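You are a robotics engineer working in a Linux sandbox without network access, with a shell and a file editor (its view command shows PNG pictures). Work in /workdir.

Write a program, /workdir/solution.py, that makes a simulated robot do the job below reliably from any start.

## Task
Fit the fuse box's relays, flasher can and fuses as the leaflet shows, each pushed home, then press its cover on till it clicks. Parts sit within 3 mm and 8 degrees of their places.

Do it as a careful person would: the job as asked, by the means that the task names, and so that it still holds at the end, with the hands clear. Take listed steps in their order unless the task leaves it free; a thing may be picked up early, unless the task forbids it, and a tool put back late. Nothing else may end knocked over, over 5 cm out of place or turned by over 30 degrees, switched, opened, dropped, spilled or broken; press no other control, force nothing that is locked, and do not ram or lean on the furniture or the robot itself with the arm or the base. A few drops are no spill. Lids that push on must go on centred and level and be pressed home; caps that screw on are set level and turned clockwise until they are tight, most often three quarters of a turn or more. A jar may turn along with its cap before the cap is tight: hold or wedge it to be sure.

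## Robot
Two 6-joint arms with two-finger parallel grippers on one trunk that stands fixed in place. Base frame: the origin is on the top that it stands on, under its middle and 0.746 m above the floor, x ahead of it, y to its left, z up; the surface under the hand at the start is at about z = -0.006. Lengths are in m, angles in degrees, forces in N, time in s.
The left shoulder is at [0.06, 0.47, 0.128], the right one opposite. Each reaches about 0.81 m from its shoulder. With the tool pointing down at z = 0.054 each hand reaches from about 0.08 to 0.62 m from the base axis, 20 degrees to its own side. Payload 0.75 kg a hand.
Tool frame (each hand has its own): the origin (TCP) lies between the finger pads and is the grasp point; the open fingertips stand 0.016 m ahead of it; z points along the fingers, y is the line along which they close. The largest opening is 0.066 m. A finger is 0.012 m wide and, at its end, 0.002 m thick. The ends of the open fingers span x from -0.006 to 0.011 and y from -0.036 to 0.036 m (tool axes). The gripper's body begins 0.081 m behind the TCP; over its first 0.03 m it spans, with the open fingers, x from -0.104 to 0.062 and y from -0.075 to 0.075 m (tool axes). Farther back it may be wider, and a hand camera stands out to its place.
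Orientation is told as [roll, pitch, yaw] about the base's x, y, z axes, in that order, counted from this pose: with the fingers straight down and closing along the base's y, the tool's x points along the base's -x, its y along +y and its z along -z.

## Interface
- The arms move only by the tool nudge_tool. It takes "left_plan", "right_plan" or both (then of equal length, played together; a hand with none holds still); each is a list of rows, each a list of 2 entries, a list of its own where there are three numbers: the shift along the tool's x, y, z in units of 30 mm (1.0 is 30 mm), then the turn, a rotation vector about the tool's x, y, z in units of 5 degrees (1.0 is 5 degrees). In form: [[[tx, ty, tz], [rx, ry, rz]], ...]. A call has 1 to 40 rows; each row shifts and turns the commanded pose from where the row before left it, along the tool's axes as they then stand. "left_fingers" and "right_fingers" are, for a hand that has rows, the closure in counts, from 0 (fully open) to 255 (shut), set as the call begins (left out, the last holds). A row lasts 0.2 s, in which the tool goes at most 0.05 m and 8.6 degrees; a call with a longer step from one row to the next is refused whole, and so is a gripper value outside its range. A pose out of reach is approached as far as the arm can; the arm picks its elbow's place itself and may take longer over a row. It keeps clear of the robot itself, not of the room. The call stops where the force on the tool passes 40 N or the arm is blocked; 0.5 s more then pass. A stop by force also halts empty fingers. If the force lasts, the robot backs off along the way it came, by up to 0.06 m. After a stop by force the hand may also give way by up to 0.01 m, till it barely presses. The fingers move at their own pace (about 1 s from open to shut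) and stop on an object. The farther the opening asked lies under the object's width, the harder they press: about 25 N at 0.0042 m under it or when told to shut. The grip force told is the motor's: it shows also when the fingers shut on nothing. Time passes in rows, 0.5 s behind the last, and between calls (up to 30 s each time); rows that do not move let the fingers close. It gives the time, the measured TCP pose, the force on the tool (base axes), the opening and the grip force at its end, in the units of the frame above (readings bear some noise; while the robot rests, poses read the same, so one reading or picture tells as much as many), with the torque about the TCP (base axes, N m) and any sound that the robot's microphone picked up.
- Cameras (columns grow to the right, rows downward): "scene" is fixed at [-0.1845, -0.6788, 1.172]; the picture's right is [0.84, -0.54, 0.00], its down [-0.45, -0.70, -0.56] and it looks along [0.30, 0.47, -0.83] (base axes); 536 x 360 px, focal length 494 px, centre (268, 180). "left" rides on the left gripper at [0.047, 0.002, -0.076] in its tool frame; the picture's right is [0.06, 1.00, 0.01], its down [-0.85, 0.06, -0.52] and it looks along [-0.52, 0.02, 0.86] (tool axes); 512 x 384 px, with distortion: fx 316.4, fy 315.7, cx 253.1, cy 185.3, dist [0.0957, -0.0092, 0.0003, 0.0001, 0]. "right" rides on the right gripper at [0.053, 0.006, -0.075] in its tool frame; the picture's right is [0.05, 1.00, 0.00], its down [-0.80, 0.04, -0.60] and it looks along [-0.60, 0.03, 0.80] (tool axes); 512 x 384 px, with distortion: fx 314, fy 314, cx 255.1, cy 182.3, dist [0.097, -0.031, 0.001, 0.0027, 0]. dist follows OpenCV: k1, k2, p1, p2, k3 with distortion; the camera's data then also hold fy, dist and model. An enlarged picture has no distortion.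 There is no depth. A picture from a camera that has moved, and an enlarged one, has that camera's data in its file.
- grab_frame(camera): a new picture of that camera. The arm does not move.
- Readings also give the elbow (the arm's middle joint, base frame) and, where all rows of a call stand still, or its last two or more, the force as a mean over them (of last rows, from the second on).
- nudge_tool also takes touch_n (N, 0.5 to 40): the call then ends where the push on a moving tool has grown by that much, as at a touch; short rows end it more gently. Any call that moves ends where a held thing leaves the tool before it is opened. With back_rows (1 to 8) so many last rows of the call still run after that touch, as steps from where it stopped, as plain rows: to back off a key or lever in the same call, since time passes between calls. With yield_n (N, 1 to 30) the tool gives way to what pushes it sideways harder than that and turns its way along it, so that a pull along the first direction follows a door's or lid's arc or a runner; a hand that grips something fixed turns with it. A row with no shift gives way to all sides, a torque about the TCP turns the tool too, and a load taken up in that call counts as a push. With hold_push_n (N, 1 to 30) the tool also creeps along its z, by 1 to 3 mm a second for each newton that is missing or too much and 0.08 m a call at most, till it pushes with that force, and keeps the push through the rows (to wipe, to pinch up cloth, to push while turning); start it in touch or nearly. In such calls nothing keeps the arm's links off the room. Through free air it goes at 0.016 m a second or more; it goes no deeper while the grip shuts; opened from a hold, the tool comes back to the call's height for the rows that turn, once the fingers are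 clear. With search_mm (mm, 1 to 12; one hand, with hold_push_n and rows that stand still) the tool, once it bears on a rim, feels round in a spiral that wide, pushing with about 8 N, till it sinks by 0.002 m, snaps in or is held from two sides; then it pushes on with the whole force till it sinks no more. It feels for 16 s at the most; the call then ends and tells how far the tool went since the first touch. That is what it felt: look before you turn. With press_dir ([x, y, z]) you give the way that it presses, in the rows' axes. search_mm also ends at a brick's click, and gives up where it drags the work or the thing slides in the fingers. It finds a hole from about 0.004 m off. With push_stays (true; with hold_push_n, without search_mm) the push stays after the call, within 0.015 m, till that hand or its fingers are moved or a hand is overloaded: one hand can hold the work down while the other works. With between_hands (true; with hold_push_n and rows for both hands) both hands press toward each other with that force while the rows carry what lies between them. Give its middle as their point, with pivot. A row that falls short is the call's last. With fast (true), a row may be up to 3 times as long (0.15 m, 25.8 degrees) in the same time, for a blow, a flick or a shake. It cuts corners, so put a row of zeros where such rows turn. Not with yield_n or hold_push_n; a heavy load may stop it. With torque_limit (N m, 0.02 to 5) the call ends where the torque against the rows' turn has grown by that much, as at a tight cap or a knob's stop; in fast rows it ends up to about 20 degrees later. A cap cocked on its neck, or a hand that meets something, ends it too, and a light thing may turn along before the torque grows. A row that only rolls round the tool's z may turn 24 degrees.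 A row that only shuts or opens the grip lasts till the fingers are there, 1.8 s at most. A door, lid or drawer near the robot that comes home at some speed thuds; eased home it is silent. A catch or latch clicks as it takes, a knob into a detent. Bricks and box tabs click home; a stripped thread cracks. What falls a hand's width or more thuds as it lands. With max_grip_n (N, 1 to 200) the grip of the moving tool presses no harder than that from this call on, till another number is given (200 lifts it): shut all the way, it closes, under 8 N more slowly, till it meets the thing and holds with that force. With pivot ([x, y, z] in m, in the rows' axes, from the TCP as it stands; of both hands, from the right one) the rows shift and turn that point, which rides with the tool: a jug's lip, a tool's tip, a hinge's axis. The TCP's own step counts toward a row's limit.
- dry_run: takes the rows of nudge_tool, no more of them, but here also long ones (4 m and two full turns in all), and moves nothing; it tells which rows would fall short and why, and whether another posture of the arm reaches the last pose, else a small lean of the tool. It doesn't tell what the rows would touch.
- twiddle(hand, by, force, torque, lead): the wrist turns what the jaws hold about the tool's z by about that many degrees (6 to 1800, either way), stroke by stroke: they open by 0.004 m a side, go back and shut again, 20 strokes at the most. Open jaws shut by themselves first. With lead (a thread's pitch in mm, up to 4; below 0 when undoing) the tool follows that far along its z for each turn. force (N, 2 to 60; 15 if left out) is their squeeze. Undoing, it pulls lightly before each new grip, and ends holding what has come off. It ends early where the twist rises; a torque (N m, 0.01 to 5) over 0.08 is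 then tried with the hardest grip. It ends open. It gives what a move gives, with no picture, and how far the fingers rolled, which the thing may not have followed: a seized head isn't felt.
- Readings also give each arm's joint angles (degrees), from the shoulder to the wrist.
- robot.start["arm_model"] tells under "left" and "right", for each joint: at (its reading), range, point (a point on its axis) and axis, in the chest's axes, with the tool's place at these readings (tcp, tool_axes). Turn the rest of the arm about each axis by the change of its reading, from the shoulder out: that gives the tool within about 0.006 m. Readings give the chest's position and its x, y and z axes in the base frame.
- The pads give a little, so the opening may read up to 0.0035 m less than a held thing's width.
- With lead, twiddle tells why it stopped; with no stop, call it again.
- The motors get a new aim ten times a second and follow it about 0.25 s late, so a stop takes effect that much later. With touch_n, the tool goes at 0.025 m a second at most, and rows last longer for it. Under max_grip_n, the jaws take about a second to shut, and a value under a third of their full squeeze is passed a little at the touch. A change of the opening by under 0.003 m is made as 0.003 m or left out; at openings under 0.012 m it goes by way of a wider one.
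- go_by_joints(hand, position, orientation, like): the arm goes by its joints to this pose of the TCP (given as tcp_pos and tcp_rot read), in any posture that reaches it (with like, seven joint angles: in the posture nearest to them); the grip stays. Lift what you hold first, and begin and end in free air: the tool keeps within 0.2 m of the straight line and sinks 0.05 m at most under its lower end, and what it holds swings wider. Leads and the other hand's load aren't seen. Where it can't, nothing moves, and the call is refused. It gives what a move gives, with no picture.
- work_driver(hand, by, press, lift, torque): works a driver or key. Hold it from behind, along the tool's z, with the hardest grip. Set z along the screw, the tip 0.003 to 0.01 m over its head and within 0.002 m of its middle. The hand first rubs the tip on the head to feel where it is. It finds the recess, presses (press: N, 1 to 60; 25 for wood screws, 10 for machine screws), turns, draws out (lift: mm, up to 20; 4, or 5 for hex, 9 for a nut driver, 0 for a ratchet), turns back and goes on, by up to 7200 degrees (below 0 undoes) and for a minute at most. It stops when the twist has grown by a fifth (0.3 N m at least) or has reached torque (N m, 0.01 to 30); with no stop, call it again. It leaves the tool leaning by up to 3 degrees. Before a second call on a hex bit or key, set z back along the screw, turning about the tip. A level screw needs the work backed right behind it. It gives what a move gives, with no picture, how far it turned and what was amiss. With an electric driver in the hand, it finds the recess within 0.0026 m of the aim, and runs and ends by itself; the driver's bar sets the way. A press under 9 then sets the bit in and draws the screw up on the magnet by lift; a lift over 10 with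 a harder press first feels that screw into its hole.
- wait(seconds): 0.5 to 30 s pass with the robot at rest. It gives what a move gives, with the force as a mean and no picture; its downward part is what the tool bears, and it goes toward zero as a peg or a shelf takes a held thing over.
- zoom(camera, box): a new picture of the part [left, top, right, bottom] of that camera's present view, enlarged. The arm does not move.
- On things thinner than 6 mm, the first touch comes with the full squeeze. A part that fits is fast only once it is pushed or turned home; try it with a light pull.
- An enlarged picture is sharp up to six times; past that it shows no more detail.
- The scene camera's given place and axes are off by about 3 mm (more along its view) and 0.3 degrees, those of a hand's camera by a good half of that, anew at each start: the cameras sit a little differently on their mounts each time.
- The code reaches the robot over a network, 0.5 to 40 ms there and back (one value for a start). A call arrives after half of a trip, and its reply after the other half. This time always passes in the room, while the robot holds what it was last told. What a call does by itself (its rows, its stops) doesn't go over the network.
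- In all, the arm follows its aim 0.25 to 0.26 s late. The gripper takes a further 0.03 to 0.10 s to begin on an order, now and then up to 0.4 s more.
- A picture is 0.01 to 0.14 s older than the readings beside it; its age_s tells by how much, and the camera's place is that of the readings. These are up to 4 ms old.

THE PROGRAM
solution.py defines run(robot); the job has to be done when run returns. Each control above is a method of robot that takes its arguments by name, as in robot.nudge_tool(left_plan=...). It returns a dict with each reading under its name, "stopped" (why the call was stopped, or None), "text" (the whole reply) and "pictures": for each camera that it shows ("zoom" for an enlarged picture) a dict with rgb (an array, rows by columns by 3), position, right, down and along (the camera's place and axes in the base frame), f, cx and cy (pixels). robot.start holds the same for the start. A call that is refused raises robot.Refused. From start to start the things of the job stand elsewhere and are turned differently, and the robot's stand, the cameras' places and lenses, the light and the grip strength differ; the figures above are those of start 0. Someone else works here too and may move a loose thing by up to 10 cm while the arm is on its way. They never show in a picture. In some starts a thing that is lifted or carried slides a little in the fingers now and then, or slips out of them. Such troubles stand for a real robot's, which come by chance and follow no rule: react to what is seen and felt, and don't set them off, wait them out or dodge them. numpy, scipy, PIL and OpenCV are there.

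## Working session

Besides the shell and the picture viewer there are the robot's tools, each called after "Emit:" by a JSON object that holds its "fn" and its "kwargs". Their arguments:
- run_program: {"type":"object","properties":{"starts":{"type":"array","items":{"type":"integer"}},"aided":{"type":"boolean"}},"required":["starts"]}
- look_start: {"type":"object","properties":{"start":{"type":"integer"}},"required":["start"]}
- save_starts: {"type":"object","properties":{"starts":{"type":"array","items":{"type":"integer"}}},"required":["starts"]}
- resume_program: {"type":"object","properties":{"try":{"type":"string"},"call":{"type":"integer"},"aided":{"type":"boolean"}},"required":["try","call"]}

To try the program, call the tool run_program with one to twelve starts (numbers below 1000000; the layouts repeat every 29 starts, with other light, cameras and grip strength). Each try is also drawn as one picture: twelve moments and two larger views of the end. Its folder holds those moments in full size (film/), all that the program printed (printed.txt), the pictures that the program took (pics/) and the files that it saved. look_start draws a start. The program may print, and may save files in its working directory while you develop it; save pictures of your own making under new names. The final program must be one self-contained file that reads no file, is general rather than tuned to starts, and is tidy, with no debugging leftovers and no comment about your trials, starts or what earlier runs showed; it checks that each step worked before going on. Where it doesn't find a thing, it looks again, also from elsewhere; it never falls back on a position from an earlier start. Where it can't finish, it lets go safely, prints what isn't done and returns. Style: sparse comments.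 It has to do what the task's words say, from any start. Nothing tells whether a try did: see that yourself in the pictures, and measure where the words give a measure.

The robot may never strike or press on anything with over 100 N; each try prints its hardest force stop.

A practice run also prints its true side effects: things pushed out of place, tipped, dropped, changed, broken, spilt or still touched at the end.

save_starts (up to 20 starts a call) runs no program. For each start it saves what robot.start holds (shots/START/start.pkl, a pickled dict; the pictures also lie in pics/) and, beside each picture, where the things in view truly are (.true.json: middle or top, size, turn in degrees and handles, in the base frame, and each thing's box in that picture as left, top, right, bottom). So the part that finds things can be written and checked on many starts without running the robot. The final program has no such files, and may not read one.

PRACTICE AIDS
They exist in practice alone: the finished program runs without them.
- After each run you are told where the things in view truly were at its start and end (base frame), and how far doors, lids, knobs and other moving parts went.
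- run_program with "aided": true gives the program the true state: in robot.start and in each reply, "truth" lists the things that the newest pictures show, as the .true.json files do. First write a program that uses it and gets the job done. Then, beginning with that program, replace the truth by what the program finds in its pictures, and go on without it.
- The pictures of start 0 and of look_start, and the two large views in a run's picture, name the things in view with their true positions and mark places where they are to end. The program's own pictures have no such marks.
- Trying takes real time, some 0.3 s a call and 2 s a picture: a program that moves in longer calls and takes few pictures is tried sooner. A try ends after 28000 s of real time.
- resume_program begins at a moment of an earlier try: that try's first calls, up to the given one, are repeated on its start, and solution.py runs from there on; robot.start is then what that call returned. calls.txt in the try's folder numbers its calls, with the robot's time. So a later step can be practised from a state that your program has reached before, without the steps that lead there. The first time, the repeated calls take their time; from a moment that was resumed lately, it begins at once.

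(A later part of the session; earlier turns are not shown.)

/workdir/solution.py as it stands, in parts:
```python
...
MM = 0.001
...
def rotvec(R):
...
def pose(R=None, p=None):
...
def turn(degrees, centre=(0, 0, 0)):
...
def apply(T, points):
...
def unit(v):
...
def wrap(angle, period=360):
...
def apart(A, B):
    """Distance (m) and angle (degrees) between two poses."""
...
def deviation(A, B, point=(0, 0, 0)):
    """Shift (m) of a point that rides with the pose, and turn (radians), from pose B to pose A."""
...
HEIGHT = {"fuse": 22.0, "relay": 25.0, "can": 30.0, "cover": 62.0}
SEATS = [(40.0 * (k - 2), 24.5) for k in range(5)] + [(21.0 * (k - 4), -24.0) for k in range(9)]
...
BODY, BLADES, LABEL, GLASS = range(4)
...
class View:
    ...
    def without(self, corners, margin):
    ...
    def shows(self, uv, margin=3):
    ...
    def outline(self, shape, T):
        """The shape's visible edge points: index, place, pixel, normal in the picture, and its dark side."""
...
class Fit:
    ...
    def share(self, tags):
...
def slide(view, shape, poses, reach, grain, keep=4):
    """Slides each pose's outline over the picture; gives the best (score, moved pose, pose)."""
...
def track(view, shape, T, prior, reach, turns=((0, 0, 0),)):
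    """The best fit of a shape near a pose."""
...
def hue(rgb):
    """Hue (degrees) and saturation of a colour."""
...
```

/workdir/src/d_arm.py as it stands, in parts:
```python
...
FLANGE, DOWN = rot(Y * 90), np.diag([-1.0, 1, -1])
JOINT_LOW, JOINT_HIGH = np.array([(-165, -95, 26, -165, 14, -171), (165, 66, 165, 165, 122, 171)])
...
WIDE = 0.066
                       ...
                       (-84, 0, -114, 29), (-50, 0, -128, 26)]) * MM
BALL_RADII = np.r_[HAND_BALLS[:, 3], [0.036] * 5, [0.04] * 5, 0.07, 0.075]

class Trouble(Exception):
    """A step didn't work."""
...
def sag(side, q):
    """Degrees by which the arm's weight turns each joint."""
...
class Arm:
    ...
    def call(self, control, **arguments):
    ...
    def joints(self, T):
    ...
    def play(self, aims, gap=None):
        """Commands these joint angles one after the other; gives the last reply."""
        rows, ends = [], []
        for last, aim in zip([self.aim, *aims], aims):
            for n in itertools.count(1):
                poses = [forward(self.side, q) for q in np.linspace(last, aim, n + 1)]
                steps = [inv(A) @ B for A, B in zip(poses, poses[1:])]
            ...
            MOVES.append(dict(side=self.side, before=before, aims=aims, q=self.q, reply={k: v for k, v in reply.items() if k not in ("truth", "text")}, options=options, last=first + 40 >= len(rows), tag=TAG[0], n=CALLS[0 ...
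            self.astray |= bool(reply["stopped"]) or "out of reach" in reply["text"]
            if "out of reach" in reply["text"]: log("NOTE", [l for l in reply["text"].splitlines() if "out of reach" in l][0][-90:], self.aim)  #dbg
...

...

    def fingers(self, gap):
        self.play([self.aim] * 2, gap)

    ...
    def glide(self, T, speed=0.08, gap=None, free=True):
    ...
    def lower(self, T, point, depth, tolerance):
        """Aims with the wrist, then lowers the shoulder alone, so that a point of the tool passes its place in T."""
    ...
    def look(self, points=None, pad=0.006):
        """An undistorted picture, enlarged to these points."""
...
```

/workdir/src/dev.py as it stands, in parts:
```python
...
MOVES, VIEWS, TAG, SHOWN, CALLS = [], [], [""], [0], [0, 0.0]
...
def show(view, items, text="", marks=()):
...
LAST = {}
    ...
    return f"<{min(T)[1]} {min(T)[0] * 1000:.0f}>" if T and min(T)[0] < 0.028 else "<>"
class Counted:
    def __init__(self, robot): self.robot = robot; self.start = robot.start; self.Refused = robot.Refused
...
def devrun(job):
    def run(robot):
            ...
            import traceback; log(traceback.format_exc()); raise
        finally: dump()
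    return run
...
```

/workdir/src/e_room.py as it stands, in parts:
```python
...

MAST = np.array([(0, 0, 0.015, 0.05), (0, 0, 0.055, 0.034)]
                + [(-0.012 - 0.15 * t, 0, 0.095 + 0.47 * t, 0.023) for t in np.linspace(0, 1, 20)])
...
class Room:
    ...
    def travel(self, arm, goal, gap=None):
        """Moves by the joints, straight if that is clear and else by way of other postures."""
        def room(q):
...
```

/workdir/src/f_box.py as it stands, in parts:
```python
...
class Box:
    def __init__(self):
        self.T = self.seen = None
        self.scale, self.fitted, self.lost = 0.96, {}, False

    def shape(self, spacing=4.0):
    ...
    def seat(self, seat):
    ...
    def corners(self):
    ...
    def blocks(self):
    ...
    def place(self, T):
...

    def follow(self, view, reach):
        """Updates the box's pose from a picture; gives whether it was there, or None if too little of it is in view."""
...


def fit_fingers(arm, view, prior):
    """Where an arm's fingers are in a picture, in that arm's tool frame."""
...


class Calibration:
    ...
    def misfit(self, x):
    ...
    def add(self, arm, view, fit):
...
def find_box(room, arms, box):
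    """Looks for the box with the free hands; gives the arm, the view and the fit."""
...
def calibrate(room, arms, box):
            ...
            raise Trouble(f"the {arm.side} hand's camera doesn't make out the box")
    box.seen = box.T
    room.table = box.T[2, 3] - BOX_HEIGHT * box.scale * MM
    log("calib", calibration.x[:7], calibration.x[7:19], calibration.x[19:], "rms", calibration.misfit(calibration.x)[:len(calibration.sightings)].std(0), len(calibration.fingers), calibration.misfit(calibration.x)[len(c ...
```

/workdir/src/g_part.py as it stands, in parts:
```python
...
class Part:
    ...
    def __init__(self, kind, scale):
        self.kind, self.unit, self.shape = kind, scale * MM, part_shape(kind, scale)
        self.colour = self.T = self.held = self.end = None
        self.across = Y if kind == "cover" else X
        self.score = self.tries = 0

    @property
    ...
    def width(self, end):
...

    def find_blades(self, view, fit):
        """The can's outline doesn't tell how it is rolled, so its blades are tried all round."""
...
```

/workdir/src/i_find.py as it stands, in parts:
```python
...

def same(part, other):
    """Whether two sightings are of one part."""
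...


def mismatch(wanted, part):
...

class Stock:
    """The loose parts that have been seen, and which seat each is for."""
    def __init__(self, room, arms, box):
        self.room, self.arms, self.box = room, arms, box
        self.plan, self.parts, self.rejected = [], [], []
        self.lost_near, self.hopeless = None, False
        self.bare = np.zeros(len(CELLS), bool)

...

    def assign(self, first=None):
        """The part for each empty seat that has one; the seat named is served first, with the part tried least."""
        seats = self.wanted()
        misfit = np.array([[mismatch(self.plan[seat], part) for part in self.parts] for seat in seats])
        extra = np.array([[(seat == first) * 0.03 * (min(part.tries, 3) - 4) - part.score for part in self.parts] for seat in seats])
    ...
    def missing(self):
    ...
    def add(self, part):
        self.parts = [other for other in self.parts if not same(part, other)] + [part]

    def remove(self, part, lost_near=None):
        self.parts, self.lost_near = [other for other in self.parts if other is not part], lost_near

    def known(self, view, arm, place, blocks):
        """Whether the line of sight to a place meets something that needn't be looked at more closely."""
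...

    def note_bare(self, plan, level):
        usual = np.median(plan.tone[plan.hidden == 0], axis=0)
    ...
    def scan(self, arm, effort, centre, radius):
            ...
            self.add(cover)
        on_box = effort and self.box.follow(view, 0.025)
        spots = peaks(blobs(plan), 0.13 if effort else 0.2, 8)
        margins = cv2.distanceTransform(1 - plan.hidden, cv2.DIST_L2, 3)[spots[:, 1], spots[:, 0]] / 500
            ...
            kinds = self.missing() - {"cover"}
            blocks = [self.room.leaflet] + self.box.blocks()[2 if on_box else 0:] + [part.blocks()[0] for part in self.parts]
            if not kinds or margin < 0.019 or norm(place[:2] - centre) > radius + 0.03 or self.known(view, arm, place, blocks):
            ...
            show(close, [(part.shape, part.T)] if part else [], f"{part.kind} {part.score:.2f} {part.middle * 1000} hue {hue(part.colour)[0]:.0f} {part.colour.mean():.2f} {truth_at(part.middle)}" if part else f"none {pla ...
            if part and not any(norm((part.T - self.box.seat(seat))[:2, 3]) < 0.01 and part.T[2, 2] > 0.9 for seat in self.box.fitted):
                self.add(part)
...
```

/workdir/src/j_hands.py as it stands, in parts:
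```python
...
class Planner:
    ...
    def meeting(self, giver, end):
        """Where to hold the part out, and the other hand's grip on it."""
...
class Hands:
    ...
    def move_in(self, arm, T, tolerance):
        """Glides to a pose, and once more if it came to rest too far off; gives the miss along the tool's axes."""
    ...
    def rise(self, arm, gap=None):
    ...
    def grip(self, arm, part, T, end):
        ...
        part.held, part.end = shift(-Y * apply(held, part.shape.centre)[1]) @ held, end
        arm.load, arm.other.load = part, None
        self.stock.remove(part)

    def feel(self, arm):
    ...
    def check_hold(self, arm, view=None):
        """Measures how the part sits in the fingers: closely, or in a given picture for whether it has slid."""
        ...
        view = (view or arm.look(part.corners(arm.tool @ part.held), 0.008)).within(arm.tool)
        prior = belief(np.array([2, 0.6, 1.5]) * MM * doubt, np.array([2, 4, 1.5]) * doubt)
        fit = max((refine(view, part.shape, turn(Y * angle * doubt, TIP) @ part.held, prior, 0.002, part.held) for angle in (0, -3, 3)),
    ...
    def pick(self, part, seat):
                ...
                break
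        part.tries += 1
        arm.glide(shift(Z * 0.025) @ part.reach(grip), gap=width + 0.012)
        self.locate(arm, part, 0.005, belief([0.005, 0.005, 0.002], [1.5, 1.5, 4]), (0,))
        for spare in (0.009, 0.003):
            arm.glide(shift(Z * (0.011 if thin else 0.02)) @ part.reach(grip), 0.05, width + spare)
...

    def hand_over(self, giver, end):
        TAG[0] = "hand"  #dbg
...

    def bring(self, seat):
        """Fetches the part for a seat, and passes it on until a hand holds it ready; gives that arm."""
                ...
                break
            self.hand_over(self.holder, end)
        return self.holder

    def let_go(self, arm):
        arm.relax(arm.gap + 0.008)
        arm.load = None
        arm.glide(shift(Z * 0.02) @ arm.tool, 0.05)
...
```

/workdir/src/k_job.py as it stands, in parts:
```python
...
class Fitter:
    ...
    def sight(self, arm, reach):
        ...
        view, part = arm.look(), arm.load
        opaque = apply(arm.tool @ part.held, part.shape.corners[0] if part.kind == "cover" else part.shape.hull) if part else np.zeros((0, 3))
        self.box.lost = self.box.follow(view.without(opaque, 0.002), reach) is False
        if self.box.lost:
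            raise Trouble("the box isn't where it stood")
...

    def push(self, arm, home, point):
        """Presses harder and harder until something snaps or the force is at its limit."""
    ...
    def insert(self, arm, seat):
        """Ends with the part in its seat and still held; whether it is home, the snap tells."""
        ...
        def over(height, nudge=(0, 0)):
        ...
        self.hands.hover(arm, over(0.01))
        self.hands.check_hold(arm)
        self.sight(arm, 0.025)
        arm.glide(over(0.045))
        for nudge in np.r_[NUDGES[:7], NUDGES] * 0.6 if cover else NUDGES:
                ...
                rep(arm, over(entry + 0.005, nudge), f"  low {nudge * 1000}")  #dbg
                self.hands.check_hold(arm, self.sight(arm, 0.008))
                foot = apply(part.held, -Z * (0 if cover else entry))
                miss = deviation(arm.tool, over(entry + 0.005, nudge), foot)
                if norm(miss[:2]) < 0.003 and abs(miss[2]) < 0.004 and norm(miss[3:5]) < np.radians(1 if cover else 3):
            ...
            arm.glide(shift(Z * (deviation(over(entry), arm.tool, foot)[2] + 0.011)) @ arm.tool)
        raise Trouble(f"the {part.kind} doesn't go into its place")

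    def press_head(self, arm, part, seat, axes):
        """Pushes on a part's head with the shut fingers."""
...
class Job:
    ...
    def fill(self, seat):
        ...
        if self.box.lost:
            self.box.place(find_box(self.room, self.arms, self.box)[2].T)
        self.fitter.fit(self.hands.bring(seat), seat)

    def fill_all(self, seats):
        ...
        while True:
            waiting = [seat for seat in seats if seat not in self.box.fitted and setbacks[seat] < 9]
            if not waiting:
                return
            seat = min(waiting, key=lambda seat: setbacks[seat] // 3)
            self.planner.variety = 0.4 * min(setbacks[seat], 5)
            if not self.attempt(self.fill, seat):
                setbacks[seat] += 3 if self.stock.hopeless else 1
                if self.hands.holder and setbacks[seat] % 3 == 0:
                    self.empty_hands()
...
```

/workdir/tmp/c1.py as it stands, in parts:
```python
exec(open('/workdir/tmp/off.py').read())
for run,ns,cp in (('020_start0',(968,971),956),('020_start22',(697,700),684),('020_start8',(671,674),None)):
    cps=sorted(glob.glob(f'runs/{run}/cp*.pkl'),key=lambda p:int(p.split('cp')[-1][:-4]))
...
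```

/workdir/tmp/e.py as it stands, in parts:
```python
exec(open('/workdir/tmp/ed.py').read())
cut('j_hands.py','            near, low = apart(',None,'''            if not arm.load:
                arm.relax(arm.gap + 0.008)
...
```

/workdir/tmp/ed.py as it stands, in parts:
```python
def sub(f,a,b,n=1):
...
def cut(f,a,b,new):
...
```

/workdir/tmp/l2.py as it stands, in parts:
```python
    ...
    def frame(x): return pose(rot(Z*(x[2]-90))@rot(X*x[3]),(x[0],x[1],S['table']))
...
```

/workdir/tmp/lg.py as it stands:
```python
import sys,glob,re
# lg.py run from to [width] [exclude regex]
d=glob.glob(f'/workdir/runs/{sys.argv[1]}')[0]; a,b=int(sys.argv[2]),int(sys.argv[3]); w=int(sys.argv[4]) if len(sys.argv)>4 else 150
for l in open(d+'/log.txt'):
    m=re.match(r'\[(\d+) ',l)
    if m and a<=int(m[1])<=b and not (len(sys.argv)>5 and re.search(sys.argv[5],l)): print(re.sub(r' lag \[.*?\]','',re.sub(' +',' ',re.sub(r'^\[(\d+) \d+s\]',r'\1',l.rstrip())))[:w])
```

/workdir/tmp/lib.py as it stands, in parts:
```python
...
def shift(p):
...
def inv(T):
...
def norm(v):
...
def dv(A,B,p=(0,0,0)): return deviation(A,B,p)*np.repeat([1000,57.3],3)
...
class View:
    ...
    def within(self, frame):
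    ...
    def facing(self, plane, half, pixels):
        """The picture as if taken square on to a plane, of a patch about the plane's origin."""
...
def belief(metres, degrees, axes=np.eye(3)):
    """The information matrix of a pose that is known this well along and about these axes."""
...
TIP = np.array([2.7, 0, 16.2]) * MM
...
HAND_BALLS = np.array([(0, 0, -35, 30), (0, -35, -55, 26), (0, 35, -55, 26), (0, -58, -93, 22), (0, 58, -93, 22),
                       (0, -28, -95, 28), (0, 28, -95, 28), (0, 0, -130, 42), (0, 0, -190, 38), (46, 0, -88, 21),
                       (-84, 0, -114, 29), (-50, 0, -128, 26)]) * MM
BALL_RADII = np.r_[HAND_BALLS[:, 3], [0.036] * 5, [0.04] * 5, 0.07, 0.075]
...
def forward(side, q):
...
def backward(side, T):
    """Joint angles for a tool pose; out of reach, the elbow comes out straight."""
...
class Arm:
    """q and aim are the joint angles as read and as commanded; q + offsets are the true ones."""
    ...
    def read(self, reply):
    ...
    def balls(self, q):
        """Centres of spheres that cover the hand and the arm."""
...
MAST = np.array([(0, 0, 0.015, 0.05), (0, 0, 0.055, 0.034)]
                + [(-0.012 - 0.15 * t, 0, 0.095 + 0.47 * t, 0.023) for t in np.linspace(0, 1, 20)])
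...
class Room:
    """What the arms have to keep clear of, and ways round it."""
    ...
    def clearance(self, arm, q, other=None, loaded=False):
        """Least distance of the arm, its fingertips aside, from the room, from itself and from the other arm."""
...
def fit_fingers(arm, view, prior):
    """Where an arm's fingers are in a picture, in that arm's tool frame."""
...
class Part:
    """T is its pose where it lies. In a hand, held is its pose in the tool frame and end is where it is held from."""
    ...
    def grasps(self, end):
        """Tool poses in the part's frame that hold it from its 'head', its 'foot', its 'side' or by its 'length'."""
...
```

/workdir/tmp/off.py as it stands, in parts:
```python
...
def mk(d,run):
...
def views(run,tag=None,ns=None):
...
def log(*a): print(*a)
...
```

```bash
cd /workdir && python tmp/lg.py 020_start7 11 20 250 'zzz'; python tmp/lg.py 020_start22 126 160 200 'zzz'; python - <<'E'
exec(open('/workdir/tmp/lib.py').read())
import pickle
for run,ns in (('020_start7',(14,15,16)),('020_start22',(133,137))):
    D=pickle.load(open(f'/workdir/runs/{run}/data.pkl','rb'))
    for m in D['moves']:
        if m['n'] in ns:
            a=Arm.__new__(Arm); a.side=m['side']; a.offsets=np.zeros(6); a.load=None; o=Arm.__new__(Arm); o.side='left' if a.side=='right' else 'right'; o.offsets=np.zeros(6); a.other=o; o.read(m['reply'])
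            r=Room(); path=[m['before']]+list(m['aims']); P=np.vstack([np.linspace(x,y,8) for x,y in zip(path,path[1:])])
            print(run,m['n'],m['side'],m['before'],m['q'],m['aims'][-1],forward(a.side,m['q'])[:3,3]); print('  clear',(r.clearance(a,P,o.q)*1000).round(0))
            b=a.balls(P); g=norm(b[:,:,None]-MAST[:,:3])-MAST[:,3]-BALL_RADII[:,None]; print('  mast',g.min(),np.unravel_index(g.argmin(),g.shape))
E
```

```text
11 v005 11 calib 0.82 [0.9 1.07]
13 v006 13 calib 0.91 [1.98 0.2 ]
13 travel attempts 15
14 NOTE an: row 14 (row 14: the arm would meet the robot's body; short by 0.006 m and 5.0 degrees) [ 4.3 -13.67 147.02 76.55 75.28 40.14]
15 v007 15 calib 0.79 [0.9 0.53]
16 SETBACK the robot refused: it found no way there; nothing moved
126 === SEAT 1 relay checkpoint 126
126 plan right side 2.5206 0.0 [ 1. -0. 0.] [0. 0. 1.] [ 65.51 -74.27 4.87] {('l', 'head'): (0.0, None), ('r', 'head'): (4.0, 'foot')}
129 v053 129 pre 0.88 0.77 [ 0.8 1.2 1.6 -0.5 -0.5 0.3] 1.8
131 v054 131 pre 0.83 0.81 [ 0.4 0.3 2.1 -0.1 0.1 -0. ] 2.1
133 NOTE can: row 3 (row 3: the arm would meet the robot's body; short by 0.004 m and 0.0 degrees) [ 88.73 18.11 106.62 0.57 54.47 -130.43]
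133 in right err [-0.5 0.08 5.93 0.28 -0.13 0.34] F [-0.2 1.5 2.1] gap 0.036
134 in right err [-0.5 0.08 5.93 0.28 -0.13 0.44] F [-0.4 0.8 2.2] gap 0.036
135 in right err [-0.5 0.08 5.93 0.28 -0.13 0.44] F [0.6 0.7 2.2] gap 0.036
137 NOTE can: row 3 (row 3: the arm would meet the robot's body; short by 0.003 m and 0.0 degrees) [ 88.84 19.77 106.98 0.33 52.92 -129.92]
137 in right err [-0.12 -0.13 6.91 -0.14 -0.09 0.25] F [0.3 1.4 3.3] gap 0.0299
138 in right err [-0.03 0.16 5.62 0.22 -0.06 0.44] F [-0.3 2. 4. ] gap 0.0299
139 in right err [-0.03 0.16 5.62 0.22 -0.06 0.44] F [0.3 0.7 4.1] gap 0.0299
139 SETBACK the fingers don't get round the relay
143 === SEAT 1 relay checkpoint 143
143 plan right side 2.7699 0.0 [ 0.98 -0. -0.21] [-0.21 0. -0.98] [ 66.18 -73.13 6.76] {('l', 'head'): (0.0, None), ('r', 'head'): (4.0, 'foot')}
144 regain [ 0.01 0.02 -0.07 0. 0.05 0.01] [-0.3 2.13 2.26 -0. -4.21 0.49] [-0.01 -0.02 0.07 -0. -0.05 -0.01]
146 v055 146 pre 0.76 0.75 [ 0.2 -0.1 -0.6 0.1 -0.3 0. ] 1.6
148 v056 148 pre 0.72 0.70 [ 0.2 0.1 1.9 0. -0.2 -0.1] 2.0
150 in right err [-1.04 -0.43 -0.24 -0.17 0.03 0.29] F [-0.5 0.7 3.9] gap 0.036
151 grip side 0.0259 0.0271
153 meet head 1.9194 [0.2 0. 0.11] [ 68.52 8.74 107.28 27.52 29.82 -44.42] [-66.36 5.5 111.38 -29.1 30.97 -41.99] -0.0051
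156 v057 156 own 0.69 0.69 [ 0.3 -0.1 -0.3 0.3 0.1 -0.2] [ 0.3 -0.1 -0.3 0.3 0.1 -0.2]
158 v058 158 taker 0.66 [-0.5 -0.2 -1.7 -0.2 0.2 0.2]
159 in left err [ 0.95 0.04 0.16 -0.08 -0.29 0.08] F [-1.6 3.9 0.4] gap 0.045
160 grip head 0.0259 0.0271
020_start7 14 right [117.1  -21.03 150.42 -75.96  72.24 -35.04] [ 72.23 -26.51 147.72 -25.52  77.41  -5.79] [  4.3  -13.67 147.02  76.55  75.28  40.14] [ 0.18 -0.38  0.09]
  clear [68. 68. 55. 46. 44. 39. 37. 31. 31. 32. 33. 40. 46. 58. 62. 57. 57. 57. 57. 57. 57. 57. 57. 56.]
  mast 0.17820963364020778 (np.int64(0), np.int64(3), np.int64(6))
020_start22 133 right [  89.02   16.41  105.14    0.45   57.99 -130.02] [  89.02   17.89  106.08    0.47   55.58 -130.35] [  88.73   18.11  106.62    0.57   54.47 -130.43] [ 0.07 -0.07  0.03]
  clear [14. 14. 14. 14. 14. 14. 14. 14. 14. 14. 13. 13. 12. 12. 11. 11. 11. 11. 10. 10. 10. 10.  9.  9.  9.  9.  9.  9.  9.  8.  8.  8.]
  mast 0.008287590897424472 (np.int64(31), np.int64(1), np.int64(1))
020_start22 137 right [  88.78   16.54  104.42    0.91   59.04 -130.49] [  88.94   18.    105.67    0.51   56.29 -130.34] [  88.84   19.77  106.98    0.33   52.92 -129.92] [ 0.07 -0.07  0.03]
  clear [14. 14. 13. 12. 11. 10.  9.  8.  8.  8.  7.  7.  7.  6.  6.  6.  6.  6.  5.  5.  5.  5.  5.  5.  5.  5.  5.  5.  4.  4.  4.  4.]
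  mast 0.004352753465560695 (np.int64(31), np.int64(1), np.int64(1))
```

```bash
cd /workdir && sed -n 13,20p runs/020_start7/calls.txt | cut -c1-200; python - <<'E'
exec(open('/workdir/tmp/lib.py').read())
import pickle,glob
D=pickle.load(open(f'/workdir/runs/020_start7/data.pkl','rb'))
for m in D['moves']:
    if 14<=m['n']<=24 and m['side']=='right': print(m['n'],len(m['aims']),m['before'],'->',m['q'],'aim',m['aims'][-1],forward('right',m['q'])[:3,3],m['reply']['clock'])
D=pickle.load(open(f'/workdir/runs/020_start22/data.pkl','rb'))
for m in D['moves']:
    if 132<=m['n']<=143 and m['side']=='right': print(m['n'],m['q'],'aim',m['aims'][-1],forward('right',m['q'])[:3,3]*1000,forward('right',m['aims'][-1])[:3,3]*1000)
out=[]
for run in glob.glob('/workdir/runs/0[12]*/data.pkl'):
    D=pickle.load(open(run,'rb'))
    for m in D.get('moves',[]):
        if 'aims' not in m: continue
        a=Arm.__new__(Arm); a.side=m['side']; a.offsets=np.zeros(6); n=len(HAND_BALLS)
        b=a.balls(m['q']); own=norm(b[:n,None]-b[None,-7:])-BALL_RADII[:n,None]-BALL_RADII[-7:]
        out.append((round(own.min()*1000),*map(int,np.unravel_index(own.argmin(),own.shape)),run.split('/')[-2],m.get('n'),m['q'].round().tolist()))
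for o in sorted(out,key=lambda o:o[0])[:14]: print(o)
E
grep -rh "out of reach" runs/*/printed.txt runs/*/log.txt | cut -c1-400 | sort | uniq | head -3
```

```text
13 25.3 s zoom
14 29.6 s nudge_tool
15 29.6 s zoom
16 31.4 s nudge_tool
17 32.3 s nudge_tool
18 33.8 s nudge_tool
19 34.8 s nudge_tool
20 35.5 s go_by_joints
14 3 [117.1  -21.03 150.42 -75.96  72.24 -35.04] -> [ 72.23 -26.51 147.72 -25.52  77.41  -5.79] aim [  4.3  -13.67 147.02  76.55  75.28  40.14] [ 0.18 -0.38  0.09] 29.6
18 2 [ 72.08 -26.5  147.71 -25.43  77.4   -5.85] -> [ 71.31 -25.64 147.2  -24.64  76.84  -4.74] aim [ 71.03 -25.44 146.88 -24.83  76.41  -4.68] [ 0.18 -0.38  0.09] 32.3
19 5 [ 71.31 -25.64 147.2  -24.64  76.84  -4.74] -> [ 70.32 -29.4  140.9  -23.27  84.97  -7.75] aim [ 70.26 -29.82 140.49 -23.38  85.03  -7.91] [ 0.18 -0.37  0.13] 33.8
20 2 [ 70.32 -29.4  140.9  -23.27  84.97  -7.75] -> [ 70.06 -30.38 139.18 -22.98  86.73  -8.52] aim [ 69.99 -30.42 138.69 -23.04  86.82  -8.42] [ 0.18 -0.37  0.14] 34.8
22 2 [ 70.06 -30.37 139.2  -22.98  86.71  -8.52] -> [ 87.34 -11.79 107.32 -41.69  76.44 -82.84] aim [ 87.36 -11.86 106.4  -42.08  76.3  -83.31] [ 0.2  -0.15  0.26] 38.5
24 2 [ 87.31 -11.68 107.25 -41.69  76.4  -82.87] -> [ 63.     0.4  102.27   3.04  75.83  21.39] aim [ 62.71   0.26 101.39   3.39  75.84  21.27] [ 0.21 -0.14  0.16] 44.5
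132 [  89.02   16.41  105.14    0.45   57.99 -130.02] aim [  89.12   15.94  105.42    0.26   57.66 -130.09] [ 65.5 -70.9  42.3] [ 65.4  -70.82  44.33]
133 [  89.02   17.89  106.08    0.47   55.58 -130.35] aim [  88.73   18.11  106.62    0.57   54.47 -130.43] [ 65.5 -70.8  27.9] [ 67.21 -70.86  24.07]
134 [  89.02   17.89  106.08    0.47   55.58 -130.45] aim [  88.65   18.66  106.65    0.62   54.1  -130.16] [ 65.5 -70.8  27.9] [ 67.65 -70.8   20.13]
135 [  89.02   17.89  106.08    0.47   55.58 -130.45] aim [  88.57   19.2   106.68    0.66   53.74 -130.1 ] [ 65.5 -70.8  27.9] [ 68.1  -70.78  16.18]
136 [  88.78   16.54  104.42    0.91   59.04 -130.49] aim [  88.49   16.16  104.67    0.68   57.03 -129.98] [ 65.8 -70.3  44.6] [ 68.71 -64.31  46.28]
137 [  88.94   18.    105.67    0.51   56.29 -130.34] aim [  88.84   19.77  106.98    0.33   52.92 -129.92] [ 65.9 -70.9  28.9] [ 67.16 -71.07  10.96]
138 [  88.91   17.97  106.01    0.56   55.62 -130.61] aim [  88.51   20.24  107.27    0.61   52.02 -129.89] [ 66.  -70.7  27.6] [ 68.69 -70.82   6.52]
139 [  88.91   17.97  106.01    0.56   55.62 -130.61] aim [  88.51   20.73  107.32    0.63   51.62 -129.73] [ 66.  -70.7  27.6] [ 68.7  -70.8    2.94]
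141 [  88.98   18.01  105.86    0.34   56.11 -130.41] aim [  88.68   19.75  106.82    0.46   52.02 -130.05] [ 66.1 -71.5  28. ] [ 68.06 -66.82  11.85]
142 [  89.11   14.57  101.95    0.01   63.62 -130.1 ] aim [  88.75   15.18  103.34    0.08   59.45 -129.67] [ 66.2 -69.   69.7] [ 68.62 -63.39  59.15]
143 [  89.08   13.64   99.91    0.01   66.59 -130.12] aim [  88.81   14.07  101.58    0.04   62.39 -129.49] [ 66.4 -66.9  85.9] [ 68.4  -62.13  75.06]
(30, 4, 5, '017_start19', None, [141.0, -25.0, 150.0, -50.0, 90.0, -14.0])
(35, 2, 5, '020_start7', 14, [72.0, -27.0, 148.0, -26.0, 77.0, -6.0])
(35, 10, 5, '016_start0', None, [0.0, -30.0, 155.0, 72.0, 68.0, 85.0])
(35, 10, 5, '020_start0', 16, [0.0, -30.0, 155.0, 73.0, 68.0, 84.0])
(35, 1, 5, '019_start4', 1210, [-72.0, -29.0, 144.0, 10.0, 84.0, 19.0])
(35, 1, 5, '019_start4', 1213, [-72.0, -29.0, 144.0, 10.0, 84.0, 19.0])
(36, 10, 5, '011_start17', None, [-30.0, -28.0, 146.0, 55.0, 88.0, 99.0])
(36, 10, 5, '017_start17', None, [-30.0, -29.0, 146.0, 54.0, 88.0, 100.0])
(39, 4, 5, '017_start19', None, [44.0, -55.0, 162.0, 24.0, 27.0, -143.0])
(39, 2, 5, '020_start7', 18, [71.0, -26.0, 147.0, -25.0, 77.0, -5.0])
(49, 3, 5, '017_start19', None, [-18.0, -15.0, 148.0, 56.0, 90.0, 15.0])
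(49, 0, 5, '019_start4', 1160, [100.0, -20.0, 140.0, 9.0, 86.0, 7.0])
(49, 0, 5, '019_start4', 1163, [100.0, -20.0, 140.0, 9.0, 86.0, 7.0])
(51, 2, 3, '020_start10', 1934, [-32.0, -32.0, 136.0, -24.0, 115.0, -25.0])
```

```bash
cd /workdir && grep -h "calib \[" runs/020*/log.txt | sed -E 's/.*rms (\[[^]]*\]).*/\1/'; cat > tmp/c2.py <<'E'
exec(open('/workdir/tmp/off.py').read())
import re
for run in ('020_start0','020_start10','020_start22','020_start7'):
    G={int(m[1]):(m[2],np.array(m[3].split(),float)) for m in re.finditer(r'(\d+) giver (\S+) \S+ \[(.*)\]',open(f'runs/{run}/log.txt').read())}
    R=[]
    for n,v in list(views(run,None,G).items()):
        a=Arm.__new__(Arm); a.side='left' if v.d['side']=='right' else 'right'; a.offsets=np.zeros(6); a.q=backward(a.side,v.d['other']); a.gap=v.d['ogap']
        f=fit_fingers(a,v,belief(0.002,0.7))
        R.append(np.r_[f.score,len(f.support),G[n][1][:3],G[n][1][:3]-dv(f.T,np.eye(4),TIP)[:3]])
    R=np.array(R); print(run,'mean',R.mean(0),'sd',R.std(0),'min',R[:,0].min())
E
python tmp/c2.py
```

```text
[1.03 0.7  0.87 1.07 2.89 0.67]
[0.42 0.48 0.74 1.16 1.33 0.56]
[0.56 0.61 0.88 0.8  1.15 0.44]
[1.69 1.34 1.6  0.84 0.97 0.85]
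[0.61 0.51 0.56 0.74 1.49 0.29]
[1.55 1.16 1.32 1.43 1.11 0.98]
020_start0 mean [ 0.74 60.29  0.4   0.59 -0.03 -0.27  0.56  0.53] sd [ 0.15 31.23  0.63  1.11  0.98  1.97  1.23  1.68] min 0.4861015250403442
020_start10 mean [ 0.75 52.74  1.13  0.19  0.69 -0.12 -0.15  0.81] sd [ 0.14 19.18  1.52  1.29  1.03  1.27  1.38  1.61] min 0.516043671669363
020_start22 mean [ 0.76 56.61 -0.21  0.42 -0.06 -0.87  0.54  0.65] sd [ 0.14 26.72  0.93  2.61  1.    2.28  1.98  0.99] min 0.46395770585477647
020_start7 mean [ 0.78 49.4   0.5  -0.05 -0.41 -0.2   0.04  1.05] sd [ 0.14 22.58  0.69  0.86  0.7   0.81  1.25  1.27] min 0.44328293118977197
```

```bash
cd /workdir && cat > tmp/c3.py <<'E'
exec(open('/workdir/tmp/off.py').read())
import re
for run in ('020_start0','020_start10','020_start22','020_start8','019_start3','019_start4'):
    D=pickle.load(open(f'runs/{run}/data.pkl','rb'))['views']; part=Part('fuse',0.96); held=inv(part.grasps('head')[0]); out=[]; mark=None
    for d in D:
        if d['tag']=='insert' and 0.004<d['gap']<0.009:
            v=mk(d,f'/workdir/runs/{run}').within(d['tool'])
            P=lambda half: v.facing(held@shift(Z*22*part.unit),half,8000).tone
            if d['f']>500: mark=P((0.0028,0.0095)); out.append('|'); continue
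            if mark is None: continue
            m=cv2.matchTemplate(P((0.0048,0.0195)),mark,cv2.TM_CCOEFF_NORMED)
            o=(np.array(np.unravel_index(m.argmax(),m.shape))-(np.array(m.shape)-1)/2)/8
            out.append(f"{norm(o):.1f}/{m.max():.2f}".replace('0.','.'))
    print(run,*out)
E
python tmp/c3.py
```

```text
020_start0 | .0/.97 .0/.96 | .0/.95 .0/.95 | .0/.89 .0/.87 | .0/.97 .0/.98 | .0/.96 .0/.97 | .0/.97 .0/.98 | .0/.97 .0/.96 | .0/.93 .0/.88 | .0/.95 .0/.94 .0/.95 .1/.94 .1/.94 .1/.94 .1/.94
020_start10 | .0/.96 .0/.92 | .0/.96 .0/.93 | .0/.97 .0/.97 .0/.96 | .0/.96 .0/.95 | .0/.96 .0/.96 | .0/.96 .0/.96 .0/.93 3.1/.90 | .0/.96 .6/.79 .6/.77 .6/.60 | .0/.96 .0/.94 | .0/.94 .0/.94 3.3/.81 | .0/.97 .0/.97 4.8/.87 | .0/.97 .0/.97 2.8/.94 | .0/.96 .0/.95
020_start22 | .0/.97 .0/.98 .0/.94 | .0/.93 .0/.77 .0/.86 .0/.72 3.5/.69 | .0/.89 .1/.70 | .0/.98 .0/.98 | .0/.97 .0/.96 | .0/.98 .0/.98 | .0/.97 .0/.97 | .0/.96 .0/.93 | .0/.97 .0/.95
020_start8 | .0/.98 .0/.98 | .0/.96 .0/.92 .0/.89 | .0/.91 .0/.92 | .0/.98 .0/.98 | .0/.98 .0/.97 | .0/.99 .0/.99 | .0/.99 .0/.99 | .0/.95 .0/.93 | .0/.99 .1/.94
019_start3 | .0/.98 .0/.96 1.1/.97 | .1/.95 3.0/.63 9.7/.44 | .0/.98 .0/.98 .1/.98 1.6/.89 | .0/.98 .0/.99 .8/.95 | .0/.98 .0/.97 1.0/.93 | .0/.98 .0/.98 .0/.98 1.3/.89 | .2/.97 .2/.91 .4/.97 | .0/.97 .0/.97 1.4/.95 | .0/.98 .0/.97 .5/.97
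019_start4 | .0/.99 .0/.99 .2/.98 | .0/.95 .0/.95 .5/.94 | .0/.92 .0/.87 1.1/.67 | .0/.97 .0/.94 .4/.87 | .0/.99 .0/.96 .2/.96 | .0/.98 .0/.95 1.4/.87 | .0/.98 .0/.97 | .0/.97 | .0/.99 | .0/.99 .0/.98 1.5/.90 | .0/.99 | .0/.96 | .0/.92 | .0/.95
```

```bash
cd /workdir && cat > tmp/p1.py <<'E'
exec(open('/workdir/tmp/ed.py').read())
sub('d_arm.py','[0.036] * 5, [0.04] * 5, 0.07, 0.075]','[0.036] * 5, [0.04] * 5, 0.092, 0.075]')
sub('e_room.py','(0, 0, 0.055, 0.034)','(0, 0, 0.055, 0.041)')
cut('d_arm.py','            self.astray |= bool(reply["stopped"]) or','    def fingers(self, gap):','''            if reply["stopped"] or "out of reach" in reply["text"]:
                log("STOPPED", self.side, reply["stopped"] or [l for l in reply["text"].splitlines() if "out of reach" in l][0][-90:], self.force, self.q, self.aim)  #dbg
                self.aim = self.q if reply["stopped"] else self.q - sag(self.side, self.q)
                self.bias, self.astray = np.zeros(6), True
                raise Trouble((reply["stopped"] or f"the {self.side} arm fell short").split(";")[0])
        return reply

    def regain(self):
        """A stop leaves the commanded pose in doubt; commanding a pose outright settles it."""
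        if self.astray:
            aim = np.clip(self.q - sag(self.side, self.q), JOINT_LOW, JOINT_HIGH)
            T = forward(self.side, aim)
            angles = Rotation.from_matrix(T[:3, :3] @ DOWN).as_euler("xyz", degrees=True)
            with contextlib.suppress(Trouble):
                reply = self.call("go_by_joints", hand=self.side, position=T[:3, 3].tolist(),
                                  orientation=angles.tolist(), like=list(self.angles))
                self.read(reply)
                self.aim, self.bias, self.astray = self.q if reply["stopped"] else aim, np.zeros(6), bool(reply["stopped"])

''')
# box
sub('f_box.py','''        self.scale, self.fitted, self.lost = 0.96, {}, False
''','''        self.scale, self.fitted = 0.96, {}
        self.lost, self.false_alarms = False, 0
''')
cut('f_box.py','    def follow(self, view, reach):','def fit_fingers','''    def follow(self, view, reach, least=0.52):
        """Updates the box's pose from a picture; gives whether it was there, or None if too little of it is in view."""
        if view.shows(view.outline(self.shape(), self.T)[2]).sum() < 30:
            return None
        fit = self.match(view, reach, (-2, 0, 2), belief([0.003, 0.003, 0.001], [0.2, 0.2, 1.5]))
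        show(view, [(self.shape(), fit.T)], f"box {fit.score:.2f} n{len(fit.support)} {dv(fit.T, self.T).round(1)}")  #dbg
        found = fit.score > least - 0.04 * min(self.false_alarms, 3)
        if found:
            self.place(fit.T)
        return found


''')
sub('f_box.py','''    box.seen = box.T
    room.table''','''    if (norm(calibration.misfit(calibration.x)[:len(calibration.sightings), :2]) > 6).sum() > 1:
        raise Trouble("the box moved while it was being measured")
    box.seen = box.T
    room.table''')
sub('f_box.py','"rms", calibration.misfit','"worst", np.sort(norm(calibration.misfit(calibration.x)[:len(calibration.sightings), :2]))[-4:], "rms", calibration.misfit')
# parts
sub('g_part.py','''        self.colour = self.T = self.held = self.end = None
        self.across = Y if kind == "cover" else X
        self.score = self.tries = 0
''','''        self.colour = self.T = self.held = self.end = self.print = None
        self.across = Y if kind == "cover" else X
        self.score = self.tries = 0
        self.doubtful = False
''')
sub('g_part.py','''    def find_blades(self, view, fit):''','''    def head_in(self, view, spare=(0, 0)):
        """The print on a held fuse's head, from a picture in the tool frame."""
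        return view.facing(self.held @ shift(Z * HEIGHT["fuse"] * self.unit), np.add((3, 10.5), spare) * MM, 8000).tone

    def find_blades(self, view, fit):''')
# stock
cut('i_find.py','def same(part, other):','class Stock:','''def mismatch(wanted, part, tint=0):
    """Under 1 if a part is of the kind and colour wanted; a tint turns red hues the most."""
    kind, colour = wanted
    if kind != part.kind:
        return np.inf
    if kind == "fuse":
        aim = wrap(hue(colour)[0] - 120) + 120
        sway, leeway = (np.interp(aim, (0, 23, 45, 60, 120), row) for row in ((1, 0.58, 0.33, 0.33, 0.4), (13, 12, 12, 12, 45)))
        return (wrap(hue(part.colour)[0] - aim - sway * tint) / leeway) ** 2
    return (np.log(part.colour.mean() / (0.7 * colour.mean())) / 1.2) ** 2 if kind == "relay" else 0


def same(part, other):
    """Whether two sightings are of one part."""
    distance = norm((other.middle - part.middle)[:2])
    alike = part.T[:3, 2] @ other.T[:3, 2] > 0.96 and mismatch((other.kind, other.colour), part) < 1
    return distance < (0.025 if alike else 0.008) and (part.kind == "cover") == (other.kind == "cover")


''')
sub('i_find.py','''        self.lost_near, self.hopeless = None, False
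''','''        self.lost_near, self.hopeless, self.tint = None, False, 0
''')
sub('i_find.py','mismatch(self.plan[seat], part) for part in self.parts]','mismatch(self.plan[seat], part, self.tint) for part in self.parts]')
sub('i_find.py','''if not same(part, other)] + [part]
''','''if not same(part, other)] + [part]
        if not self.box.fitted:
            self.tint = min(range(-30, 31, 2), key=lambda tint: (tint / 45) ** 2 + sum(
                min(1, *(mismatch(wanted, part, tint) for wanted in self.plan)) for part in self.parts))
            log("tint", self.tint) if not self.missing() else 0  #dbg
''')
sub('i_find.py','''    def note_bare(self, plan, level):''','''    def is_fitted(self, view, part):
        """Whether a sighting is of a part that is in its seat already."""
        sight = unit(part.middle - view.camera[:3, 3])
        return any(norm(np.cross(sight, apply(self.box.seat(seat), part.shape.centre) - part.middle)) < 0.016
                   and mismatch(self.plan[seat], part, self.tint) < 1.5 for seat in self.box.fitted)

    def note_bare(self, plan, level):''')
sub('i_find.py','''        on_box = effort and self.box.follow(view, 0.025)
''','''        ignored = self.box.blocks()
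        if effort and self.box.follow(view, 0.025):
            ignored = [] if effort > 1 else self.box.blocks()[2:]
''')
sub('i_find.py','self.box.blocks()[2 if on_box else 0:] + [part','ignored + [part')
sub('i_find.py','''if part and not any(norm((part.T - self.box.seat(seat))[:2, 3]) < 0.01 and part.T[2, 2] > 0.9 for seat in self.box.fitted):''','''if part and not self.is_fitted(close, part):''')
# hands
sub('j_hands.py','''        arm.load, arm.other.load = part, None
''','''        part.print, part.doubtful = None, part.kind == "fuse"
        arm.load, arm.other.load = part, None
''')
sub('j_hands.py','''        prior = belief(np.array([2, 0.6, 1.5]) * MM * doubt''','''        if part.print is not None:
            # Edge on, a fuse's outline says little; its print shows the least slide.
            match = cv2.matchTemplate(part.head_in(view, (2, 10)), part.print, cv2.TM_CCOEFF_NORMED)
            moved = norm(np.unravel_index(match.argmax(), match.shape) - (np.array(match.shape) - 1) / 2)
            part.doubtful = bool(moved > 5 or match.max() < 0.45)
            log("  print", moved / 8, float(match.max()), truth_tilt(apply(arm.tool, TIP)))  #dbg
            return
        prior = belief(np.array([2, 0.6, 1.5]) * MM * doubt''')
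sub('j_hands.py','''        part.tries += 1
''','''        part.tries += 1
        if part.tries % 2 == 0:
            self.stock.remove(part, part.middle)  # should this try fail too, the part is looked at afresh
''')
cut('j_hands.py','    def hand_over(self, giver, end):','    def bring(self, seat):','''    def meet(self, giver, end):
        """Holds the part out, and sets the other hand in front of one of its ends; gives that hand's grip."""
        part, taker = giver.load, giver.other
        H, grip = self.planner.meeting(giver, end)
        self.room.travel(giver, giver.joints(H @ inv(part.held)))
        self.room.travel(taker, taker.joints(H @ grip @ shift(-Z * 0.06)), part.width(end) + 0.018)
        return grip

    def measure(self, arm, thorough):
        """Finds how a part is turned in a hand with the other hand's camera; if thorough, also where it sits."""
        self.feel(arm)
        part, k = arm.load, 3 if thorough else 1
        view = arm.other.look(part.corners(arm.tool @ part.held), 0.008).within(arm.tool)
        prior = belief(np.array([2, 2 / k, 2]) * MM, [2, 4 * k, 15 if part.kind == "can" else 2])
        fit = part.find_blades(view, track(view, part.shape, part.held, prior, 0.004 + 0.002 * k, np.outer(range(-2 * k, 2 * k + 1), 4 * Y)))
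        show(view, [(part.shape, fit.T)], f"giver {fit.score:.2f} {fit.share([BLADES]):.2f} {dv(fit.T, part.held, part.shape.centre).round(1)}")  #dbg
        if fit.score > 0.45:
            moved = deviation(fit.T, part.held, part.shape.centre)[:3]
            part.held = shift(-Y * moved) @ fit.T if thorough else turn(rotvec(fit.T @ inv(part.held)), TIP) @ part.held
            part.doubtful |= norm(moved[::2]) > 0.005
        if part.kind == "fuse" and part.end == "head":
            view = arm.look(part.corners(arm.tool @ part.held), 0.008).within(arm.tool)
            fit = track(view, part.shape, part.held, belief([0.002, 0.0006, 0.001], [1.5, 0.7, 1.5]), 0.003)
            show(view, [(part.shape, fit.T)], f"mine {fit.score:.2f} {dv(fit.T, part.held).round(1)}")  #dbg
            part.held = fit.T if fit.score > 0.4 else part.held
            part.print = part.head_in(view)

    def hand_over(self, giver, end):
        TAG[0] = "hand"  #dbg
        part, taker, side_on = giver.load, giver.other, giver.load.end == "side"
        grip = self.meet(giver, end)
        self.check_hold(giver)
        H = giver.tool @ part.held
        taker.glide(H @ grip @ shift(-Z * 0.03))
        view = taker.look(part.corners(H))
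        fit = track(view, part.shape, H, belief(0.001, 1), 0.006)
        show(view, [(part.shape, fit.T)], f"taker {fit.score:.2f} {dv(fit.T, H, part.shape.centre).round(1)}")  #dbg
        H = fit.T if fit.score > 0.45 else H
        self.feel(giver)
        self.move_in(taker, H @ grip, (2, 2, 1.5))
        opening = giver.gap + 0.014
        self.grip(taker, part, H, end)
        giver.fingers(opening)
        giver.glide(giver.tool @ shift(-Z * 0.06))
        part.doubtful &= not side_on
        self.measure(taker, False)

''')
sub('j_hands.py','''            self.hand_over(self.holder, end)
        return self.holder''','''            self.hand_over(self.holder, end)
        if part.end == "head" and part.kind != "cover" and (part.doubtful or part.kind == "fuse" and part.print is None):
            self.meet(self.holder, "side")
            self.measure(self.holder, True)
        part.doubtful = False
        return self.holder''')
# fitting
sub('k_job.py','''        opaque = apply(arm.tool @ part.held, part.shape.corners[0] if part.kind == "cover" else part.shape.hull) if part else np.zeros((0, 3))
        self.box.lost = self.box.follow(view.without(opaque, 0.002), reach) is False
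''','''        glass = len(self.box.fitted) == len(SEATS)
        past = view.without(apply(arm.tool @ part.held, part.shape.corners[0] if glass else part.shape.hull), 0.002) if part else view
        self.box.lost = self.box.follow(past, reach, 0.36 if glass else 0.5) is False
''')
sub('k_job.py','''    def push(self, arm, home, point):''','''    def verify(self, arm, reach):
        self.hands.check_hold(arm, self.sight(arm, reach))
        if arm.load.doubtful:
            raise Trouble(f"the {arm.load.kind} slid in the fingers")

    def push(self, arm, home, point):''')
sub('k_job.py','''        self.hands.check_hold(arm)
        self.sight(arm, 0.025)
''','''        if part.kind != "fuse":
            self.hands.check_hold(arm)
        self.verify(arm, 0.025)
''')
sub('k_job.py','''  #dbg
                self.hands.check_hold(arm, self.sight(arm, 0.008))
                foot =''','''  #dbg
                self.verify(arm, 0.008)
                foot =''')
sub('k_job.py','''                self.hands.check_hold(arm, self.sight(arm, 0.008))
                miss = deviation(arm.tool, over(0)''','''                self.sight(arm, 0.008)
                miss = deviation(arm.tool, over(0)''')
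sub('k_job.py','''        raise Trouble(f"the {part.kind} doesn't go into its place")''','''        part.doubtful = self.box.lost = True
        raise Trouble(f"the {part.kind} doesn't go into its place")''')
cut('k_job.py','    def press_head(self, arm, part, seat, axes):','        finally:','''    def press_head(self, arm, part, seat, grip):
        """Pushes on a part's head with the shut fingers."""
        TAG[0] = "head"  #dbg
        self.sight(arm, 0.008)
        T = self.box.seat(seat) @ pose(grip, Z * HEIGHT[part.kind] * part.unit) @ shift(-TIP)
        arm.glide(shift(Z * 0.025) @ T, gap=0)
        self.hands.move_in(arm, shift(Z * 0.009) @ T, (2, 1.5, 3))
        arm.lower(shift(Z * 0.004) @ T, TIP, 0.004, 0.8 * MM)
        self.push(arm, T, TIP)
        proud = max(deviation(arm.tool, T, TIP)[2], 0)
        arm.glide(shift(Z * 0.02) @ arm.tool)
        self.hands.rise(arm, WIDE)
        return proud

    def take_out(self, arm, part, seat, grip, proud):
        self.sight(arm, 0.008)
        T = shift(Z * proud) @ self.box.seat(seat)
        arm.glide(shift(Z * 0.025) @ T @ grip, gap=part.width("head") + 0.009)
        self.hands.move_in(arm, T @ grip, (3, 2, 2))
        self.hands.grip(arm, part, T, "head")
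        part.doubtful = True

    def fit(self, arm, seat):
        part, arm.snapped = arm.load, False
        try:
            self.insert(arm, seat)
            grip = min(part.grasps("head"), key=lambda grip: apart(self.box.seat(seat) @ grip, arm.tool)[1])
            self.hands.stock.remove(part, self.box.seat(seat)[:3, 3])
            self.hands.let_go(arm)
            proud = 0 if arm.snapped else self.press_head(arm, part, seat, grip)
            if not arm.snapped:
                self.take_out(arm, part, seat, grip, proud)
                raise Trouble(f"the {part.kind} doesn't snap home")
''')
sub('k_job.py','''            self.box.place(find_box(self.room, self.arms, self.box)[2].T)
''','''            before = self.box.T
            self.box.place(find_box(self.room, self.arms, self.box)[2].T)
            self.box.false_alarms += np.all(np.less(apart(before, self.box.T), (0.006, 3)))
''')
sub('k_job.py','setbacks[seat] < 9]','setbacks[seat] < 12]')
sub('k_job.py','setbacks[seat] // 3)','setbacks[seat] // 4)')
sub('k_job.py','''                setbacks[seat] += 3 if self.stock.hopeless else 1
                if self.hands.holder and setbacks[seat] % 3 == 0:''','''                setbacks[seat] += 4 if self.stock.hopeless else 1
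                if self.hands.holder and setbacks[seat] % 4 == 0:''')
sub('dev.py','class Counted:','''def truth_tilt(p):
    T = [(norm(np.array(t["centre"]) - p), t["name"], t.get("tilt", 0)) for t in LAST.get("truth") or [] if "centre" in t]
    return f"<{min(T)[1]} tilt {min(T)[2]}>" if T else "<>"
class Counted:''')
E
python tmp/p1.py && python build.py && python -c "
import ast;ast.parse(open('/workdir/solution.py').read())" && grep -n "tries" src/[a-z]_*.py
```

```text
2072 lines
src/g_part.py:15:        self.score = self.tries = 0
src/i_find.py:163:        extra = np.array([[(seat == first) * 0.03 * (min(part.tries, 3) - 4) - part.score for part in self.parts] for seat in seats])
src/j_hands.py:62:                effort, then = 7 * (part.tries % 3 != 2), None
src/j_hands.py:223:        part.tries += 1
src/j_hands.py:224:        if part.tries % 2 == 0:
src/j_hands.py:322:        part.T, part.tries = place, 0
```

```bash
cd /workdir && cat > tmp/p2.py <<'E'
exec(open('/workdir/tmp/ed.py').read())
sub('g_part.py','''        self.score = self.tries = 0
        self.doubtful = False
''','''        self.score, self.doubtful = 0, False
''')
sub('i_find.py','min(part.tries, 3)','min(self.tries(part), 3)')
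sub('i_find.py','self.plan, self.parts, self.rejected = [], [], []','self.plan, self.parts, self.rejected, self.tried = [], [], [], []')
sub('i_find.py','''    def assign(self, first=None):''','''    def tries(self, part):
        return sum(norm(place - part.middle) < 0.02 for place in self.tried)

    def assign(self, first=None):''')
sub('j_hands.py','(part.tries % 3 != 2)','(self.stock.tries(part) % 3 != 2)')
sub('j_hands.py','''        part.tries += 1
        if part.tries % 2 == 0:''','''        self.stock.tried.append(part.middle)
        if self.stock.tries(part) % 2 == 0:''')
sub('j_hands.py','part.T, part.tries = place, 0','part.T = place')
E
python tmp/p2.py && sed -i 's/part\.print\b/part.imprint/g; s/self\.print\b/self.imprint/g' src/[a-z]_*.py && python build.py
```

```text
2074 lines
```

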